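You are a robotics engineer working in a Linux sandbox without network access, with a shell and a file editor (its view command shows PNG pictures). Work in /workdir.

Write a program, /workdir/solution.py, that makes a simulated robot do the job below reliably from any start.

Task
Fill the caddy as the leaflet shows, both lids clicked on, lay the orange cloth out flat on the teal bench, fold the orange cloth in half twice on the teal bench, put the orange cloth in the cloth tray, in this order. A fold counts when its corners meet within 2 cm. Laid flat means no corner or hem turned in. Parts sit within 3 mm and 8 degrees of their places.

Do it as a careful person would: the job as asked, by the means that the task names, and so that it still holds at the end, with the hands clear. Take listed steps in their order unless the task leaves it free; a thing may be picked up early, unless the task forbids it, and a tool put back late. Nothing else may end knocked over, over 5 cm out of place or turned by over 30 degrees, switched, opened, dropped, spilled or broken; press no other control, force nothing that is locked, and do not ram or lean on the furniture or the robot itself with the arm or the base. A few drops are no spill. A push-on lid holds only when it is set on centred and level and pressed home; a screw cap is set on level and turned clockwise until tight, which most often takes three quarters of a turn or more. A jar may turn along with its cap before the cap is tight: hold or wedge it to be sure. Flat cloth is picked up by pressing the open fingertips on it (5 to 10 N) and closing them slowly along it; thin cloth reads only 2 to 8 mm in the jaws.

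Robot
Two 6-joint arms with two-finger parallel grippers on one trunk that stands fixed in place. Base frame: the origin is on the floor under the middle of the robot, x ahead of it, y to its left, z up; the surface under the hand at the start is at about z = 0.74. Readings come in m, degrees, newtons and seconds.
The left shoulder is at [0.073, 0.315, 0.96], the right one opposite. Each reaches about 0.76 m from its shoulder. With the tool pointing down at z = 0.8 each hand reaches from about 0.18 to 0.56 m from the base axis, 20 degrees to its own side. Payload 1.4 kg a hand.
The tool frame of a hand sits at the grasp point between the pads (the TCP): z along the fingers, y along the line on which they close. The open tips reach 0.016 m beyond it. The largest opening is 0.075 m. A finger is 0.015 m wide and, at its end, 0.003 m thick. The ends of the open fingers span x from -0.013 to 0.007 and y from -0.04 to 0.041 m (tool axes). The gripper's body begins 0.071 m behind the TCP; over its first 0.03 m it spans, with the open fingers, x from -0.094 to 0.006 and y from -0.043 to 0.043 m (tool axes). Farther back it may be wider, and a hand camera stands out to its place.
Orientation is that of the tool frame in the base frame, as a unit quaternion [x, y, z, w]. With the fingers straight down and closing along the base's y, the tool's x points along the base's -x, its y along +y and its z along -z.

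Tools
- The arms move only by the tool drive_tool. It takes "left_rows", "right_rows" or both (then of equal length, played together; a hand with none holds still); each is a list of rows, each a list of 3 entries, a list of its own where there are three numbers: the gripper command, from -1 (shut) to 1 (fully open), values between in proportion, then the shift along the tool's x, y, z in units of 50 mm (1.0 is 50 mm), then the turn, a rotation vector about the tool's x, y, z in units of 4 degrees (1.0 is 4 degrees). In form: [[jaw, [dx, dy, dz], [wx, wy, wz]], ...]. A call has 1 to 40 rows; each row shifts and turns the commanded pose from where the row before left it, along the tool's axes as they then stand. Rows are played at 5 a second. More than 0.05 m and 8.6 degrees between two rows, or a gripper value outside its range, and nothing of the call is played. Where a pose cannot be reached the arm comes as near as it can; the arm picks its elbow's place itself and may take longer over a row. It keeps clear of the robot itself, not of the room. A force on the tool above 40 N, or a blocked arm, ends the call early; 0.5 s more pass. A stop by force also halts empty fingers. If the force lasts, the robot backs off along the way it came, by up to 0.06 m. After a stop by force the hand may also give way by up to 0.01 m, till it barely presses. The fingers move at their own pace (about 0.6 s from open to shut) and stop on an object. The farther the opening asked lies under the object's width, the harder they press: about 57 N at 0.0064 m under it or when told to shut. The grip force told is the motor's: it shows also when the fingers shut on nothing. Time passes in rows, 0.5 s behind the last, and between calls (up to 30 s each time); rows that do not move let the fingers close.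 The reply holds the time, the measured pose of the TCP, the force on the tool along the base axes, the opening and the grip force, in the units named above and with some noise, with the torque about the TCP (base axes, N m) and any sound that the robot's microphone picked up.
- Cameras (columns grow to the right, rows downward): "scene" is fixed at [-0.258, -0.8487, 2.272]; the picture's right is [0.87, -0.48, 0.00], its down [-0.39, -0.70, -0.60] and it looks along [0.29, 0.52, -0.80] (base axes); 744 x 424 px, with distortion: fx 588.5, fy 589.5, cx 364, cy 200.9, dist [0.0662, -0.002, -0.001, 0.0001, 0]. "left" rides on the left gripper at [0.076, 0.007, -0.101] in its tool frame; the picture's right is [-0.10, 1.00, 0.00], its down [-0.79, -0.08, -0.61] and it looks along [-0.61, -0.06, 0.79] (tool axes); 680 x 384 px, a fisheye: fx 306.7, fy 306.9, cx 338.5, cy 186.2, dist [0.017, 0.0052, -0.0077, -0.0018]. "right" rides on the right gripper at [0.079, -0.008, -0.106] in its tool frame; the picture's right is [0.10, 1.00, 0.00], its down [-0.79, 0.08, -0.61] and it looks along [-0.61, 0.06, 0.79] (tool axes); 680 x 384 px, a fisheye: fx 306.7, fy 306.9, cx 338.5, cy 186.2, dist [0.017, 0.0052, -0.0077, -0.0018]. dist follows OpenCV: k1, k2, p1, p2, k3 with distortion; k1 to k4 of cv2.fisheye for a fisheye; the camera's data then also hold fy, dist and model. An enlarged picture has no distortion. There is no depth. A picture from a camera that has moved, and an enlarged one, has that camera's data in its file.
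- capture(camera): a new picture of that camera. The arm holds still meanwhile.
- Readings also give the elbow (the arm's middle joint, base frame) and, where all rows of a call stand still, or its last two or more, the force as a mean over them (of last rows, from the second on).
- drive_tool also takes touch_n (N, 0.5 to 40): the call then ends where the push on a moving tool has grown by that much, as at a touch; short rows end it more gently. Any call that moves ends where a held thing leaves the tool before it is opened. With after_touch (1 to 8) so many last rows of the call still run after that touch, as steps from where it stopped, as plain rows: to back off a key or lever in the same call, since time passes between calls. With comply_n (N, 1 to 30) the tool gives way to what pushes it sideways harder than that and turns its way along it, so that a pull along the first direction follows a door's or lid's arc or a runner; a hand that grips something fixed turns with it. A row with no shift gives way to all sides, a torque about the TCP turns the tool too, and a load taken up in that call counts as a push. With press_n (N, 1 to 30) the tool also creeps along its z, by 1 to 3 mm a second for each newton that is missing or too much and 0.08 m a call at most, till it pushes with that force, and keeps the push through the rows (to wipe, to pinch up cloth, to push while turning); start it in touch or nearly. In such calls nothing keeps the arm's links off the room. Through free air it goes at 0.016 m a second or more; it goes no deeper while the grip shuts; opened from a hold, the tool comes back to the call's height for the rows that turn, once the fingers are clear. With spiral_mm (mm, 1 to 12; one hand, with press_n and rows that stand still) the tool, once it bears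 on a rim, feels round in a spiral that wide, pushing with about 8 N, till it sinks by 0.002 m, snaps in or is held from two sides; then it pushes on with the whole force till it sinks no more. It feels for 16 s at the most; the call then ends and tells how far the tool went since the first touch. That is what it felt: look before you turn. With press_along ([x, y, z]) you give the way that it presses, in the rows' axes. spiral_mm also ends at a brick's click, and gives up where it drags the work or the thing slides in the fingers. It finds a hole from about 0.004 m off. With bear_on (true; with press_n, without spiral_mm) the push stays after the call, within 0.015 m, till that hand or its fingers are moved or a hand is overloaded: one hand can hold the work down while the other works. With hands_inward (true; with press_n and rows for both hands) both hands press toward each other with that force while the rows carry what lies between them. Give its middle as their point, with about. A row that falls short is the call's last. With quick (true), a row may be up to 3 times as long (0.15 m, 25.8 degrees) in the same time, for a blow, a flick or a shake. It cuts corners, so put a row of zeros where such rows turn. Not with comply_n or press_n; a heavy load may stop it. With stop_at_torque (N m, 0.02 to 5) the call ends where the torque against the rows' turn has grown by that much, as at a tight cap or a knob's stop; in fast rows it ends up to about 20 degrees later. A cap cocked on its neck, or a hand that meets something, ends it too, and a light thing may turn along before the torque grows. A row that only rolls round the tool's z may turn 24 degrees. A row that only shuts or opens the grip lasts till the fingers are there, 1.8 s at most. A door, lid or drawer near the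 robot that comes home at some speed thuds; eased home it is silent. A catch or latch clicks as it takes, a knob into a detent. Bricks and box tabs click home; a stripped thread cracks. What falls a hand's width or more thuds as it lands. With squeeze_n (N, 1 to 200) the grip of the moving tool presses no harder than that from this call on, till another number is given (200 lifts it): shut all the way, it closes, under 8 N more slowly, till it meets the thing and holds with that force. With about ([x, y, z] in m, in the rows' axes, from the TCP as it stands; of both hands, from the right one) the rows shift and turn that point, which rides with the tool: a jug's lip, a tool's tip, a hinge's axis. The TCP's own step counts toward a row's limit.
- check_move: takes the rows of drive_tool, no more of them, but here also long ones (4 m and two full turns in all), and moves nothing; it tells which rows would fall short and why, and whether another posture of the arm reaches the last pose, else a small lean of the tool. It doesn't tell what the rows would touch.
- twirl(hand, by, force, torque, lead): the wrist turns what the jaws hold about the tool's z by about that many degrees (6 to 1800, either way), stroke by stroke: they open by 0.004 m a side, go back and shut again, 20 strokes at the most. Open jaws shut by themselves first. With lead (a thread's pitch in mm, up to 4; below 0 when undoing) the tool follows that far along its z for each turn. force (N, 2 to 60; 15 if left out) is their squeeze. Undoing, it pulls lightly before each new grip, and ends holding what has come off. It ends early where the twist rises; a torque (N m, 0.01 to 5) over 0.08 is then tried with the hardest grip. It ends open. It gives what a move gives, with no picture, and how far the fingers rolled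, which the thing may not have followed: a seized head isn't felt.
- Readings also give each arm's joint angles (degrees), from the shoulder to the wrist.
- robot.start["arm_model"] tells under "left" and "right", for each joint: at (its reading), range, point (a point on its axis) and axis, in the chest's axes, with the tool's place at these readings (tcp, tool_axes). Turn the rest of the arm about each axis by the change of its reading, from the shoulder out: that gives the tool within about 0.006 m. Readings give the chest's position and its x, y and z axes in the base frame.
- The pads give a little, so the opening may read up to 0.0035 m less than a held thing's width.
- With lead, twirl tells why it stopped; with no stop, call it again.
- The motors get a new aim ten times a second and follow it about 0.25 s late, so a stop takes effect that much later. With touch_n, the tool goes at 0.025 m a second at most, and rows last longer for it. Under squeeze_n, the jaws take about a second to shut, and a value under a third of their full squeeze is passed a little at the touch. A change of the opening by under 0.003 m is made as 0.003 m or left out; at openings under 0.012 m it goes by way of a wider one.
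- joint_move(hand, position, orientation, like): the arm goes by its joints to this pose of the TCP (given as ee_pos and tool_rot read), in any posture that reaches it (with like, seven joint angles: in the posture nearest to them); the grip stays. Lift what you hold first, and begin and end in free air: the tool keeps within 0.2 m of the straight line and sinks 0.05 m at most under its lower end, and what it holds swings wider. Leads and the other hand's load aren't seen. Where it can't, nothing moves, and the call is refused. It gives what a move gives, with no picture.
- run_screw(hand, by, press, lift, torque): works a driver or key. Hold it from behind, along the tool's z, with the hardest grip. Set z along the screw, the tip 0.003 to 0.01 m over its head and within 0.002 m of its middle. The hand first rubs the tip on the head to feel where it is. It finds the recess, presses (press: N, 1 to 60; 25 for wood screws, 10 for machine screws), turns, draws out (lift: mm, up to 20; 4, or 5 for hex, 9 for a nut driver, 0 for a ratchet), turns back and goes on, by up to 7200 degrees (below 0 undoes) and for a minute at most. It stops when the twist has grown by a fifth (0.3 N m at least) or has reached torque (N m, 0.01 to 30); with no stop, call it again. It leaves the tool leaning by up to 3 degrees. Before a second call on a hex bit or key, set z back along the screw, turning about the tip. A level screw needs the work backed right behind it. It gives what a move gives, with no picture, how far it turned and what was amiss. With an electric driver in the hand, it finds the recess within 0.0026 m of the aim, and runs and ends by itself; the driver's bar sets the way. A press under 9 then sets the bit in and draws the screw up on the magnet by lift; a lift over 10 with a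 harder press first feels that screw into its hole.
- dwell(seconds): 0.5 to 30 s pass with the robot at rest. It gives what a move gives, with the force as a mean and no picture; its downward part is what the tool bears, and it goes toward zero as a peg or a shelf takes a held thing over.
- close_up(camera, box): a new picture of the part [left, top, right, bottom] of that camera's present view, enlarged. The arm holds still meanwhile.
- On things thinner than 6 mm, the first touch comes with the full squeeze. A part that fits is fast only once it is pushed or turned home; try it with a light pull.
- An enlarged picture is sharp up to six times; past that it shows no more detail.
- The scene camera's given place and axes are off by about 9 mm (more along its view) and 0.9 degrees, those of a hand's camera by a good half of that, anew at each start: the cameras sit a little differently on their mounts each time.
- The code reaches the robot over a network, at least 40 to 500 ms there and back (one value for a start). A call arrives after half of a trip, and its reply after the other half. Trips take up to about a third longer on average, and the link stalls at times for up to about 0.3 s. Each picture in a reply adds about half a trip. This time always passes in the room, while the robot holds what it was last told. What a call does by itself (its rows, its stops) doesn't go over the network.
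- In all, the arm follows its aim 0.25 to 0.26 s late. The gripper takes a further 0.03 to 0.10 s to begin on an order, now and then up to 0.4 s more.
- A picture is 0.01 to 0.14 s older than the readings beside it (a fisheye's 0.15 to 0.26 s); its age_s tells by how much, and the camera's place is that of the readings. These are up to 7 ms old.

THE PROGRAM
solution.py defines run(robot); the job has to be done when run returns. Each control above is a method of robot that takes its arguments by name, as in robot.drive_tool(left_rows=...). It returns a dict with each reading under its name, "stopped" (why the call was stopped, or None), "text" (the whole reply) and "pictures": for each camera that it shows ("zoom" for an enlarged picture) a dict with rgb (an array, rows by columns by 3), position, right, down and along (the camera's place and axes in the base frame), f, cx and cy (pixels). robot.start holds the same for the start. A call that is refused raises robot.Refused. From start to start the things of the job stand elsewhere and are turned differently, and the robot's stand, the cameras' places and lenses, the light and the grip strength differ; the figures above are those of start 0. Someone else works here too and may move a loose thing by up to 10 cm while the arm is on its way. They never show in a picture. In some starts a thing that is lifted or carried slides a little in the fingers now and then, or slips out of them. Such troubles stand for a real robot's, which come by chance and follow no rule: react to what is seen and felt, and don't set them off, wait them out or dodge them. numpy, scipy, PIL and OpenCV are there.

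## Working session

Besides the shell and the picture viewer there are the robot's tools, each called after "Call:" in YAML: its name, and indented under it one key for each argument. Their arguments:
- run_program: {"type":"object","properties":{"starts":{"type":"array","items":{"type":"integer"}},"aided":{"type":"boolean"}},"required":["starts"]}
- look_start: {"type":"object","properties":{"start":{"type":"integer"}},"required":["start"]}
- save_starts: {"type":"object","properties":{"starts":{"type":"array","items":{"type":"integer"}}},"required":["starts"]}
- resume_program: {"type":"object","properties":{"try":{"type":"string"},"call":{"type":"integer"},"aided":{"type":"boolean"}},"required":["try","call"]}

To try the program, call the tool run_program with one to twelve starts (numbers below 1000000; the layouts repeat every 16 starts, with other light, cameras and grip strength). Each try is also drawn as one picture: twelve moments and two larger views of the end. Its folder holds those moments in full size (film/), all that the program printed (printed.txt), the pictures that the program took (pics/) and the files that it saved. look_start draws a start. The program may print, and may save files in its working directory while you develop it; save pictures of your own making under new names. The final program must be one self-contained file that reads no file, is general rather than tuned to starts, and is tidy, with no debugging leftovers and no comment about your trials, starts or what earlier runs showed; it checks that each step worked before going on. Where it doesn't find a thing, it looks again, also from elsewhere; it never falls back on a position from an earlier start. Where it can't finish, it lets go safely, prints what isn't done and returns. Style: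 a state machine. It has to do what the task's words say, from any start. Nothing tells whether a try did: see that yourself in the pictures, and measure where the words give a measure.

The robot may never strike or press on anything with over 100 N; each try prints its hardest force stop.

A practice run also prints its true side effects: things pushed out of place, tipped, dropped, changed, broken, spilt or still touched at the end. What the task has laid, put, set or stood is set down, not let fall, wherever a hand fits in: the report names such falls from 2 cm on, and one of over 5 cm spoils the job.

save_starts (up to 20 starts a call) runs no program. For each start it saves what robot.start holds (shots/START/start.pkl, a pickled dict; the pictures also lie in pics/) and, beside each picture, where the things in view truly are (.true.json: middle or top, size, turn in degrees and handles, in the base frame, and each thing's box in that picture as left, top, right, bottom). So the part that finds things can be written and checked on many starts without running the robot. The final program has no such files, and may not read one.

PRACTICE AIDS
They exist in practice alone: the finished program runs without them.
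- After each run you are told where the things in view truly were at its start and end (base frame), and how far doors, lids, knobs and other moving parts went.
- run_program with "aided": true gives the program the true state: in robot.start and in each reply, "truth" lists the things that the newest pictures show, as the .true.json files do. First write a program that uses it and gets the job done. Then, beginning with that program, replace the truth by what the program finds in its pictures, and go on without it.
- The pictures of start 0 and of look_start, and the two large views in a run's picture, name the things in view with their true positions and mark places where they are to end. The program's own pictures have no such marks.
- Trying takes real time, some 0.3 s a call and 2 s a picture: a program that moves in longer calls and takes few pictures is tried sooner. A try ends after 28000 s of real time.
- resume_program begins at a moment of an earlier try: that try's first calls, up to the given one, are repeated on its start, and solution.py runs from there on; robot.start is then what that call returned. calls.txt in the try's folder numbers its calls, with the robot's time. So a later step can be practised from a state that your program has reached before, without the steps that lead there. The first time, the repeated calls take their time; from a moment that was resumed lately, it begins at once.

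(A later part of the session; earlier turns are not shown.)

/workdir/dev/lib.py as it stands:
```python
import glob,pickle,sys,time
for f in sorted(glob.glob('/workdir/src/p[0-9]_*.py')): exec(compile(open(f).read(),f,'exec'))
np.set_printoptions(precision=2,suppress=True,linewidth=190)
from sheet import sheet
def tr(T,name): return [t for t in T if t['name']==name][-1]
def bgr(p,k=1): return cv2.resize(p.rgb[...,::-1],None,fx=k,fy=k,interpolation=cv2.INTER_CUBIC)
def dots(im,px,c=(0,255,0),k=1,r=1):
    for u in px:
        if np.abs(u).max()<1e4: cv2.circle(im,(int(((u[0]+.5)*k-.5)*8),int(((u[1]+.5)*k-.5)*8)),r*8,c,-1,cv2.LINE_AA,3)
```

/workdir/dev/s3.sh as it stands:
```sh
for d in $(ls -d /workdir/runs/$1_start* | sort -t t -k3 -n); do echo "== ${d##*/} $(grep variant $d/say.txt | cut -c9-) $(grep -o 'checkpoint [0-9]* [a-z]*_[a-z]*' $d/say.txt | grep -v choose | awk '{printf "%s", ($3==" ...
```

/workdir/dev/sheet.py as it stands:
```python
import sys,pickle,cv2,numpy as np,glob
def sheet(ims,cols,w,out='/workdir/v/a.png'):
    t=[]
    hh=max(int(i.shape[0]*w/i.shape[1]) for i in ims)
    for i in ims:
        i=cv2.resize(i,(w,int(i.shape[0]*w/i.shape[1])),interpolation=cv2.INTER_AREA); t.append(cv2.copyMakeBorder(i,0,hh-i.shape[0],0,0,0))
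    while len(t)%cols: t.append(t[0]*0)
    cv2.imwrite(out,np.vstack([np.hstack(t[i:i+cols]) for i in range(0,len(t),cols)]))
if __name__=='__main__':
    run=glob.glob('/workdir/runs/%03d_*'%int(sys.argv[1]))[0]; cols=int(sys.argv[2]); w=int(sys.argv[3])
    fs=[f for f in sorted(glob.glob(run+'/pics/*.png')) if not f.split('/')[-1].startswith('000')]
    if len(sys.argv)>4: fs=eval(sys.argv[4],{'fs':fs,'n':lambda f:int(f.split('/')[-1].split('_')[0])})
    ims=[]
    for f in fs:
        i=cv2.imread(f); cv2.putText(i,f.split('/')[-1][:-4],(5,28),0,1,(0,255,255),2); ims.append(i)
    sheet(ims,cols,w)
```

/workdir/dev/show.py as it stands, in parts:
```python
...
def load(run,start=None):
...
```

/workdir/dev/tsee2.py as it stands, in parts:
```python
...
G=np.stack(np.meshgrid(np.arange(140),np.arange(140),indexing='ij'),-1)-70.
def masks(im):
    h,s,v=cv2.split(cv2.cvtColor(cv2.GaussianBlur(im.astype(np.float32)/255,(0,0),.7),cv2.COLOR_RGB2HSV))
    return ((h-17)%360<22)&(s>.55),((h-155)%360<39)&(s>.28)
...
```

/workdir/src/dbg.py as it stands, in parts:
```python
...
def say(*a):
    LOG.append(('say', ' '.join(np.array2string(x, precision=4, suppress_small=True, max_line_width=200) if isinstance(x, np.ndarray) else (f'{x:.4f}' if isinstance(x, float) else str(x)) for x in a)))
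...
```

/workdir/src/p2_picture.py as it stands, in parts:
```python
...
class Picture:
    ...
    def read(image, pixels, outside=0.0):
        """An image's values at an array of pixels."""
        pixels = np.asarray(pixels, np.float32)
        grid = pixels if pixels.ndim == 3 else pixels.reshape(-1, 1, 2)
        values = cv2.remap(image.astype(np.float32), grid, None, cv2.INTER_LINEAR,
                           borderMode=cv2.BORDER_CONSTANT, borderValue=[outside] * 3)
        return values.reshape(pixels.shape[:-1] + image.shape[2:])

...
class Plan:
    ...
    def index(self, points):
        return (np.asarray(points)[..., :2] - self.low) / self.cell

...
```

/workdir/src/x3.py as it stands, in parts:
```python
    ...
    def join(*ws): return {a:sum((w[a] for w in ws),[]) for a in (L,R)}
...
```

View /workdir/v/a.png

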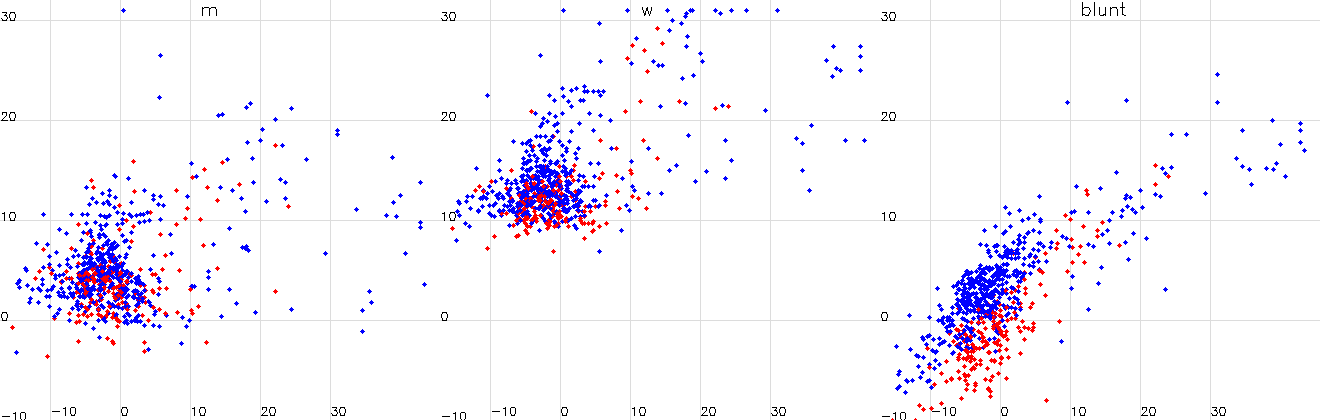

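```bash
cd /workdir/dev; cat > tsee3.py <<'E'
from lib import *
import re
R=pickle.load(open('/tmp/R.pkl','rb'))
T=np.array([(r['w'],r['blunt']*1e3,r['off'],r['z']) for r in R]); pos=(T[:,2]>=13); neg=T[:,2]<8
for name,f in dict(b115=T[:,1]>11.5,b10=T[:,1]>10,b9=T[:,1]>9,b8=T[:,1]>8,w24=(T[:,1]>11.5)|(T[:,0]>24),lin=T[:,1]+.3*T[:,0]>15,lin2=T[:,1]+.3*T[:,0]>14).items(): print(name,f[pos].sum(),pos.sum(),f[neg].sum(),neg.sum())
S={}
for r in R: a,b,n,k=r['id'].split(':'); S.setdefault((a,b),{}).setdefault(int(n),[]).append(r)
for (a,b),D in S.items():
    txt=open(f'/workdir/runs/{a}_start{b}/say.txt').read(); acts={int(n):w for n,w in re.findall(r'checkpoint (\d+) (\w+)',txt)}
    if not any(r['off']>11 for v in D.values() for r in v): continue
    out=''
    for n in sorted(set(D)|set(acts)):
        if n in D: out+='['+','.join('%d:%d%s/%d'%(r['k'],r['off'],'^' if r['z']>4 else '',r['blunt']*1e3) for r in D[n] if r['off']>8)+']'
        out+={'spread_cloth':'S','drag_cloth':'d','scrape_corner':' X ','fold_once':' F '}.get(acts.get(n),'')
    print(a,b,out)
E
python3 tsee3.py
```

```text
b115 35 58 1 633
b10 42 58 7 633
b9 44 58 11 633
b8 50 58 21 633
w24 49 58 4 633
lin 48 58 9 633
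lin2 51 58 15 633
098 10 Sdd[1:15/7,2:16/14]S[1:10/4]d[] F 
098 11 SSddd[0:10/10,3:23/3]d[3:35/15]d[] F 
098 12 Sd[1:8/-2,2:12/1,3:12/7]d[1:23/14]d[1:10/10]d[] F 
098 15 SSSS[1:33/16,3:8^/7]d[1:14/8]d[] F 
098 2 SSSd[1:18/21]d[1:10/13] F 
098 4 SSSd[2:20/8]d[] F 
098 6 SSd[1:14/13,3:34/18]d[] F 
098 9 SSddSSd[1:19/8]d[1:14/3] F 
099 13 SS[0:22^/13]d[]d[] F 
099 14 SSSSd[0:12/10]dSSd[]dS[]dd[]d
099 3 SSSSSSSd[2:11^/6]d[2:10^/8]d[2:10^/7]d[2:8^/7]Sd[1:22^/15]
099 6 SSSSSSddSd[1:22/12] F 
099 7 SSd[1:35/13,2:38/19]d[1:43/16,2:29/12]d[1:40/14,2:24/18]d[1:39/15,2:8/8]S[1:42/17,2:18/6]d[1:42/19,2:19/10]d[1:38/15,2:17/7]d[1:42/18,2:9/7]d[1:39/15]d[1:40/17,2:14/5]SSd
102 24 SSSd[1:18/12,3:12^/12]d[3:13^/8]d[3:11^/9] F 
104 65 SSSSd[1:17^/7]d[1:9^/10]d[]d[] F d[]d[] F d[]d[] F d[]d[] F d[]d[] F d[]d[] F d[]d[] F d[]d[] F d[]
104 66 SSd[1:15/8] F dd[1:16/10]d[]d[] F SSd[]d[] F 
104 67 SSSSSddSdSdSSSSSSd[2:9^/4]d[2:13^/8] F d[]d[2:10^/5] F 
104 68 SSdddSSSSSSSd[2:11^/7,3:13/7]d[3:17/10]d[3:15/9]d[3:17/12]d[3:17/10] F 
104 72 SSSSd[2:24^/14]d[2:14^/9]d[2:12^/5] F 
104 73 SSddSd[] F SSSSSSSSd[0:12^/12,1:31/21]d[1:22/12] X [1:26/18]d[1:24/15]d[1:18/11] F d[]d[] F 
104 74 SSSdd[3:34/15] X d[]d[] F d[]d[] F d[]d[] F d[]d[] F d[]d[] F d[]d[] F d[]d[] F d[]d[] F d[]
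104 75 SSSSddSd[1:20/11]d[1:18/12]d[1:18/11] F d[1:23/15]d[1:20/12] X [1:31/24]d[]d[] F d[]d[]d[] F d[]d[] F d[]d[] F d[]d[] F d[]d
```

```bash
cd /workdir/dev; grep -H "flaps" ../runs/104_start*/say.txt | sed -E 's/.*start([0-9]+).say.txt: +flaps/\1/; s/, /,/g' | awk '!/^(65|74|75)/ || c[$1]++<6' | column -c 200; cat > tsee4.py <<'E'
from lib import *
from tsee2 import masks,G
R=pickle.load(open('/tmp/R.pkl','rb'))
def cap(pts,d,h):
    u=np.sort(pts@d)[::-1]; return (u>u[:6].mean()-h).sum()/h
for r in R:
    ms=[(o&c,t&c) for im,c,_ in r['ims'] for o,t in [masks(im)]]
    o=np.any([m[0] for m in ms],0)&~np.any([m[1] for m in ms],0)
    n,lab=cv2.connectedComponents(np.uint8(o)); o=lab==np.argmax(np.bincount(lab[o])); r['wm']=cap(G[o],r['d'],6)
    u=r['outline']@r['d']*1e3; top=np.sort(u)[-3:].mean(); v=r['outline']@[-r['d'][1],r['d'][0]]*1e3
    for h in (2,3,4): r['c%d'%h]=np.ptp(v[u>top-h])
    r['cm']=np.mean([np.ptp(v[u>top-h]) for h in (1,2,3,4,5,6)])
off=np.array([r['off'] for r in R]); b=np.array([r['blunt']*1e3 for r in R]); pos=off>=13; neg=off<8
for k in ('w','wm','c2','c3','c4','cm'):
    x=np.array([r[k] for r in R]); print(k,[(t,int(((x>t)|(b>11.5))[pos].sum()),int(((x>t)|(b>11.5))[neg].sum())) for t in range(16,32,2)])
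E
python3 tsee4.py
```

```text
w [(16, 54, 79), (18, 52, 45), (20, 51, 30), (22, 49, 17), (24, 49, 4), (26, 43, 3), (28, 42, 2), (30, 37, 2)]
wm [(16, 52, 108), (18, 51, 63), (20, 50, 34), (22, 50, 23), (24, 48, 7), (26, 46, 2), (28, 42, 2), (30, 40, 2)]
c2 [(16, 50, 16), (18, 50, 5), (20, 48, 2), (22, 47, 2), (24, 45, 2), (26, 39, 1), (28, 39, 1), (30, 36, 1)]
c3 [(16, 50, 40), (18, 50, 27), (20, 50, 10), (22, 49, 6), (24, 48, 4), (26, 43, 4), (28, 43, 3), (30, 40, 2)]
c4 [(16, 52, 93), (18, 52, 59), (20, 52, 29), (22, 51, 19), (24, 49, 12), (26, 47, 5), (28, 47, 3), (30, 43, 3)]
cm [(16, 51, 55), (18, 50, 27), (20, 50, 14), (22, 50, 6), (24, 48, 4), (26, 46, 3), (28, 43, 2), (30, 41, 2)]bash: column: command not found
```

```bash
cd /workdir/dev; grep -H "flaps" ../runs/104_start*/say.txt | sed -E 's/.*start([0-9]+).say.txt: +flaps/\1/; s/, /,/g' | awk '!/^(65|74|75)/ || c[$1]++<5' | paste - - ; bash s3.sh 104 | grep -vE "flaps|TROUBLE fold_once" | cut -c1-140 | grep -v "^far" | head -70
```

```text
64 l 351 w1.8 [136,136] [144,96] [[-139,26,1],[137,16,3]]	64 l 408 w1.8 [135,135] [97,96] [[-139,23,1],[139,15,1]]
64 r 409 w1.8 [140,145] [73,65] [[-140,-5,9],[135,-9,11]]	64 l 640 w2.2 [136,138] [127,115] [[-134,32,9],[140,7,1]]
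64 l 696 w1.8 [137,139] [128,90] [[-137,25,8],[139,8,1]]	64 l 750 w1.8 [137,138] [125,97] [[-138,22,8],[140,9,1]]
64 r 751 w1.8 [128,142] [121,110] [[-140,-9,1],[139,-19,1]]	65 l 400 w2.2 [133,135] [99,69] [[-137,22,3],[140,13,1]]
65 r 401 w1.9 [147,127] [52,90] [[-143,-9,12],[133,-22,1]]	65 l 453 w1.9 [134,135] [96,81] [[-137,19,3],[141,15,1]]
65 r 454 w1.9 [147,128] [57,94] [[-142,-9,13],[135,-17,1]]	65 l 508 w1.9 [134,135] [94,70] [[-139,17,3],[140,12,1]]
66 l 313 w1.8 [130,134] [81,76] [[-138,27,1],[135,1,1]]	66 r 314 w2.0 [98,123] [109,91] [[-101,4,1],[125,-35,1]]
66 l 403 w1.8 [134,135] [91,94] [[-141,15,1],[137,12,1]]	66 r 404 w2.0 [113,125] [132,91] [[-108,-14,1],[132,-22,1]]
66 l 504 w2.4 [128,137] [115,116] [[-142,15,1],[134,13,1]]	66 r 505 w1.8 [130,133] [107,94] [[-136,-15,1],[140,-19,3]]
67 l 624 w1.9 [142,142] [91,76] [[-139,19,8],[136,16,9]]	67 r 625 w1.6 [137,118] [60,111] [[-143,-19,1],[106,-13,15]]
67 l 681 w1.9 [143,142] [96,81] [[-139,23,7],[137,18,9]]	67 r 682 w1.9 [136,139] [59,93] [[-141,-13,1],[130,-13,13]]
68 l 560 w1.9 [135,134] [116,107] [[-141,13,1],[122,2,1]]	68 r 561 w1.9 [132,139] [72,77] [[-138,-20,3],[135,-11,9]]
70 l 319 w1.7 [131,133] [100,94] [[-139,21,1],[137,12,1]]	70 r 320 w1.7 [133,148] [67,60] [[-140,-14,3],[136,-22,13]]
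70 l 538 w1.7 [132,140] [96,117] [[-136,9,9],[135,12,3]]	70 r 539 w2.4 [135,138] [43,116] [[-139,-21,4],[140,-16,1]]
71 l 331 w2.2 [134,136] [90,90] [[-142,25,2],[136,10,1]]	71 r 332 w3.0 [138,134] [78,123] [[-137,-3,6],[137,-20,1]]
72 l 367 w1.8 [135,129] [84,109] [[-137,14,1],[138,16,1]]	72 r 368 w1.8 [135,140] [55,111] [[-140,-17,6],[125,-5,15]]
73 l 400 w2.0 [136,134] [100,108] [[-140,24,1],[136,8,1]]	73 r 401 w2.0 [132,127] [102,96] [[-137,-10,1],[139,-21,1]]
73 l 745 w2.0 [132,141] [106,109] [[-138,20,9],[133,11,1]]	73 r 746 w2.0 [117,137] [127,94] [[-124,2,1],[137,-20,4]]
73 l 801 w2.0 [132,142] [110,109] [[-137,19,10],[134,13,1]]	73 r 802 w2.0 [126,134] [128,78] [[-135,-13,1],[138,-17,2]]
74 l 388 w1.8 [142,137] [102,99] [[-140,8,1],[136,19,9]]	74 r 389 w1.8 [134,141] [103,125] [[-140,-22,1],[139,-11,1]]
74 l 442 w1.8 [141,136] [82,115] [[-139,9,1],[136,19,9]]	74 r 443 w1.8 [131,140] [105,131] [[-139,-18,1],[140,-10,1]]
74 l 498 w1.8 [139,137] [82,127] [[-139,14,2],[139,16,7]]	75 l 434 w2.3 [137,131] [90,77] [[-134,21,3],[140,6,2]]
75 r 435 w2.3 [115,139] [118,72] [[-121,7,1],[135,-21,12]]	75 l 539 w2.3 [137,134] [97,72] [[-138,16,4],[140,10,2]]
75 r 540 w2.3 [126,137] [110,86] [[-133,-10,1],[136,-18,10]]	75 l 611 w1.8 [138,134] [94,73] [[-137,21,4],[140,14,2]]
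== 104_start64  sssddd F339 dd F396 fssssssdd F630 dd F684 dd F739 ft
see packet 444 A0.27 len [161,154,165,156]  t17 MAX 24 xy 24 [[1,-7,1],[1,-2,13],[-2,16,1],[-1,-8,2]]
see packet 783 A0.26 len [155,153,156,155]  t16 MAX 19 xy 19 [[1,2,1],[1,-12,6],[-1,4,11],[-2,7,1]]
shut w6.5 -1/-1/14
see tray 802 A0.26 len [149,149,163,158]  t25 MAX 21 xy 20 [[6,-1,5],[-5,-13,10],[-3,7,12],[3,7,5]]
== 104_start65  ssssdddd F390 dd F443 dd F496 dd F552 dd F606 dd F659 dd F715 dd F769 d
CAP
== 104_start66  ssd F301 dddd F391 ssdd F494 ft
see packet 537 A0.26 len [159,154,152,154]  t20 MAX 22 xy 17 [[3,-8,1],[-1,4,20],[1,9,6],[-3,-5,1]]
shut w8.4 -1/-1/12
see tray 556 A0.26 len [153,155,158,151]  t24 MAX 19 xy 19 [[2,-1,5],[0,-10,13],[-2,10,12],[0,1,5]]
== 104_start67  sssssddsdsdssssssdd F612 dd F669 ft
TROUBLE spread_cloth 318 Trouble('the cloth is not in the fingers') shut 
see packet 711 A0.24 len [150,155,149,149]  t21 MAX 12 xy 12 [[4,-5,1],[0,2,10],[0,-1,2],[-5,4,3]]
shut w11.9 -1/-1/12
see tray 730 A0.26 len [152,158,152,152]  t20 MAX 14 xy 14 [[2,3,5],[3,-5,12],[1,-4,7],[-6,6,9]]
== 104_start68  ssdddsssssssddddd F550 ft
TROUBLE spread_cloth 316 Trouble('the cloth is not in the fingers') swing 
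see packet 592 A0.24 len [154,149,142,155]  t20 MAX 27 xy 24 [[4,4,2],[6,5,13],[4,2,3],[-13,-12,2]]
shut w9.3 0/-1/12
see tray 611 A0.25 len [150,150,153,153]  t22 MAX 23 xy 21 [[5,7,6],[7,-5,20],[0,8,7],[-11,-8,6]]
== 104_start69  
TROUBLE take_part 93 Trouble('there is no way to take the tube') take 
TROUBLE take_part 103 Trouble('there is no way to take the tube') take 
TROUBLE take_part 113 Trouble('there is no way to take the tube') take 
TROUBLE take_part 123 Trouble('there is no way to take the tube') take 
TROUBLE take_part 133 Trouble('there is no way to take the tube') take 
TROUBLE take_part 143 Trouble('there is no way to take the tube') take 
== 104_start70  ssdd F309 ftsssssdd F529 ft
see packet 350 A0.26 len [152,156,157,157]  t12 MAX 8 xy 7 [[-1,1,1],[1,-3,6],[1,4,1],[-2,-3,2]]
shut w2.4 -0/0/14
see tray 369 A0.25 len [149,150,149,165]  t26 MAX 20 xy 20 [[-3,5,5],[8,-12,9],[0,6,6],[-4,3,6]]
see tray 373 A0.25 len [149,151,149,163]  t26 MAX 20 xy 20 [[-3,5,5],[8,-12,9],[0,6,6],[-4,3,6]]
TROUBLE spread_cloth 389 Trouble('a move was stopped: stopped in row 10 (left hand): the arm was blocked (hand on the other arm); the comman
see packet 573 A0.26 len [157,155,153,159]  t12 MAX 11 xy 8 [[1,-1,1],[3,-4,10],[-1,3,11],[-4,2,3]]
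shut w4.4 -0/-0/13
see tray 590 A0.26 len [150,151,161,160]  t25 MAX 32 xy 30 [[1,8,5],[6,-21,17],[-3,5,17],[-3,8,6]]
== 104_start71  sssdd F321 ft
TROUBLE inspect_packet 366 Trouble('a move was stopped: out of reach') see 
see packet 377 A0.26 len [149,154,155,160]  t24 MAX 21 xy 21 [[-1,5,1],[6,-14,9],[-4,6,8],[-2,4,2]]
shut w2.0 -2/24/13
see tray 396 A0.26 len [150,159,161,161]  t30 MAX 44 xy 44 [[-6,12,5],[21,-23,10],[-8,3,13],[-7,9,6]]
== 104_start72  ssssddd F357 ft
see packet 398 A0.25 len [151,159,145,155]  t23 MAX 18 xy 12 [[2,-2,1],[-2,7,16],[1,-5,2],[0,1,1]]
shut w11.9 -2/-1/12
see tray 417 A0.26 len [152,157,148,157]  t24 MAX 18 xy 10 [[1,3,5],[-2,-1,22],[0,-6,6],[0,5,5]]
== 104_start73  ssddsd F390 fssssssssddXdd F733 dd F789 
TROUBLE take_part 75 Trouble('the steel lid is not where it was') take 
TROUBLE inspect_packet 436 Trouble('a move was stopped: out of reach') see 
see packet 448 A0.27 len [161,151,158,165]  t19 MAX 27 xy 26 [[-1,5,1],[6,-18,13],[0,8,16],[-4,5,2]]
CAP
== 104_start74  sssddXdd F377 dd F430 dd F488 dd F543 dd F598 dd F654 dd F710 dd F762 d
TROUBLE spread_cloth 233 Trouble('the cloth is not in the fingers') shut 
CAP
== 104_start75  ssssddsddd F424 ddXdd F529 ddd F599 dd F654 dd F708 dd F761 dd
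CAP
```

```bash
cd /workdir/dev; cat > fs.py <<'E'
import glob,re,sys,numpy as np
for d in [d for r in sys.argv[1:] for d in sorted(glob.glob('/workdir/runs/%s_start*'%r),key=lambda d:int(d.split('start')[1]))]:
    L=open(d+'/say.txt').read().split('\n'); out=''
    for i,l in enumerate(L):
        if l.startswith('see cloth'): last=l
        if 'fold_again' in l and l.startswith('checkpoint'):
            blk=[]
            for x in L[i+1:]:
                if x.startswith('checkpoint') and 'take_packet' not in x: break
                blk.append(x)
            far=[x for x in blk if x.startswith('  far')]; C=[np.array(eval(x[x.index('[['):])) for x in far if '[[' in x]
            pk=[np.array(eval(x[x.index('[['):])) for x in blk if x.startswith(('see packet','see tray')) and '[[' in x]
            dr=[x for x in L[i-3:i] if 'drop' in x]
            fl=[np.array(eval(x[x.index('[['):])) for x in L[i-6:i] if x.startswith('  flaps')]
            if not C or not pk: continue
            f=lambda v:'%3d,%3d,%3d'%tuple(v)
            w=[x.split()[1] for x in blk if x.startswith('  shut')]
            print(d[14:].replace('_start',':').ljust(7),'lean',far[0].split(']')[1].split()[0].ljust(10),'| 3-0',f(pk[0][3]-pk[0][0]),'| 1-2 first',f(C[0][1]-C[0][2]),'last',f(C[-1][1]-C[-1][2]),'end',f(pk[0][1]-pk[0][2]),'| 2-3',f(pk[0][2]-pk[0][3]),*(['| tray',w[:1],'1-2',f(pk[1][1]-pk[1][2]),'2-3',f(pk[1][2]-pk[1][3]),'3-0',f(pk[1][3]-pk[1][0])] if len(pk)>1 else []))
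E
python3 fs.py 101 102 103 104
```

```text
102:2   lean 61/5/-36   | 3-0  -1, -1,  1 | 1-2 first   1, -4,  2 last   2, -3,  3 end   1, -4,  3 | 2-3   0,  5,  0
102:4   lean 62/4/-35   | 3-0  14, 21,  3 | 1-2 first   4,  7, -3 last   0,  4, -1 end  -1,  3,  0 | 2-3   0, -1,  5
102:8   lean 62/4/-35   | 3-0  -2,  1,  0 | 1-2 first  -6,-13, -4 last  -1,-12, -5 end   0,-13, -3 | 2-3   0,  1,  9
102:12  lean 62/-0/-35  | 3-0  15,  4, -2 | 1-2 first   2,  1,  0 last   2,  1,  0 end   2,  2,  0 | 2-3   0,-11,  0
102:15  lean 62/16/-35  | 3-0  -1,  4,  1 | 1-2 first   6,  8,  3 last   3,  5,  2 end   2,  5,  2 | 2-3  -3, -4, 10
102:18  lean 61/5/-35   | 3-0   5, -2,  0 | 1-2 first  -1, -6,  2 last   2, -5,  4 end   2, -4,  5 | 2-3   1,  5,  0
102:24  lean 61/4/-35   | 3-0  -6,  9, 10 | 1-2 first -25, -6,  1 last -24,-11, -2 end -23,-12, -6 | 2-3   5, -1,  0
102:28  lean 62/-1/-35  | 3-0  -6,  6, 12 | 1-2 first   2,  1,  0 last   0,  2,  0 end   0,  2,  0 | 2-3   3, -4,  0
102:31  lean 62/15/-35  | 3-0  -4, -1,  1 | 1-2 first  -7,-14,  3 last  -2,-10,  6 end  -1,-10,  7 | 2-3   0,  8,  1
103:2   lean 61/5/-35   | 3-0  -8,-12,  4 | 1-2 first -53, 77,  2 last -12, -5,  0 end   4, -2, -3 | 2-3   2, 13,  0
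103:8   lean 62/4/-35   | 3-0   1,-21, 18 | 1-2 first -54, 79, -4 last -15,  8,-17 end   6, -3,-20 | 2-3  -8, 25,  2
103:12  lean 62/-1/-34  | 3-0   2, -8,  5 | 1-2 first -52, 87,  5 last -12,  0,  1 end   4, -7, -1 | 2-3  -9, 16,  0
103:15  lean 62/17/-35  | 3-0 -10, -4,  8 | 1-2 first -22,-15, -2 last -18,-18,  0 end -14,-17, -2 | 2-3  -1, 10,-15
103:16  lean 61/17/-35  | 3-0   5,-11,  0 | 1-2 first   5,-18,  2 last  11,-12,  0 end   6, -4, -1 | 2-3  -5,  7,  9
103:18  lean 62/4/-35   | 3-0  -8, -5,  6 | 1-2 first -58, 80,  1 last -17,  3,  0 end   2, -2, -1 | 2-3   2,  5, -4
103:20  lean 60/6/-36   | 3-0   1,  7, -6 | 1-2 first  56,-76,  4 last  12,  2,  6 end  -2, -4,  8 | 2-3  -1, -1,  0
103:24  lean 61/4/-35   | 3-0   6,  0,-15 | 1-2 first  31,-65,  1 last -11,  3,  4 end -27, -5,  5 | 2-3   3, -6, -1
103:28  lean 62/-1/-35  | 3-0  -2, -4, -1 | 1-2 first  51,-92,  6 last   8, -8, 18 end  -4, -4, 18 | 2-3   4,  0, -8
103:31  lean 61/17/-35  | 3-0   6, -6, -8 | 1-2 first  -3, -6, -4 last  -1, -5, -4 end  -3, -2, -5 | 2-3  -4, -2, 11
104:64  lean 61/18/-35  | 3-0  -2, -1,  1 | 1-2 first  -1, -7, 16 last   0,-11, 17 end   3,-18, 12 | 2-3  -1, 24, -1
104:64  lean 61/16/-35  | 3-0  -3,  5,  0 | 1-2 first  -6,-15, -1 last   0,-16, -4 end   2,-16, -5 | 2-3   1, -3, 10 | tray ['w6.5'] 1-2  -2,-20, -2 2-3  -6,  0,  7 3-0  -3,  8,  0
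104:66  lean 61/5/-36   | 3-0  -6,  3,  0 | 1-2 first   1, -6, 16 last   0, -2, 18 end  -2, -5, 14 | 2-3   4, 14,  5 | tray ['w8.4'] 1-2   2,-20,  1 2-3  -2,  9,  7 3-0  -2,  2,  0
104:67  lean 62/16/-35  | 3-0  -9,  9,  2 | 1-2 first   1,  3,  3 last   1,  3,  8 end   0,  3,  8 | 2-3   5, -5, -1 | tray ['w11.9'] 1-2   2, -1,  5 2-3   7,-10, -2 3-0  -8,  3,  4
104:68  lean 61/4/-35   | 3-0 -17,-16,  0 | 1-2 first   2,  0,  1 last   3,  2, 10 end   2,  3, 10 | 2-3  17, 14,  1 | tray ['w9.3'] 1-2   7,-13, 13 2-3  11, 16,  1 3-0 -16,-15,  0
104:70  lean 61/12/-36  | 3-0  -1, -4,  1 | 1-2 first  -6,-11,  3 last  -1, -7,  4 end   0, -7,  5 | 2-3   3,  7, -1 | tray ['w2.4'] 1-2   8,-18,  3 2-3   4,  3,  0 3-0  -1, -2,  1
104:70  lean 61/16/-35  | 3-0  -5,  3,  2 | 1-2 first  -1, -9, -1 last   3, -7, -1 end   4, -7, -1 | 2-3   3,  1,  8 | tray ['w4.4'] 1-2   9,-26,  0 2-3   0, -3, 11 3-0  -4,  0,  1
104:71  lean 61/37/-35  | 3-0  -1, -1,  1 | 1-2 first  -1,-22,  1 last   7,-20,  2 end  10,-20,  1 | 2-3  -2,  2,  6 | tray ['w2.0'] 1-2  29,-26, -3 2-3  -1, -6,  7 3-0  -1, -3,  1
104:72  lean 61/4/-35   | 3-0  -2,  3,  0 | 1-2 first   4, 15, 14 last   1, 18, 16 end  -3, 12, 14 | 2-3   1, -6,  1 | tray ['w11.9'] 1-2  -2,  5, 16 2-3   0,-11,  1 3-0  -1,  2,  0
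104:73  lean 61/37/-35  | 3-0  -3,  0,  1 | 1-2 first  -4,-37, -2 last   5,-28,  0 end   6,-26, -3 | 2-3   4,  3, 14
```

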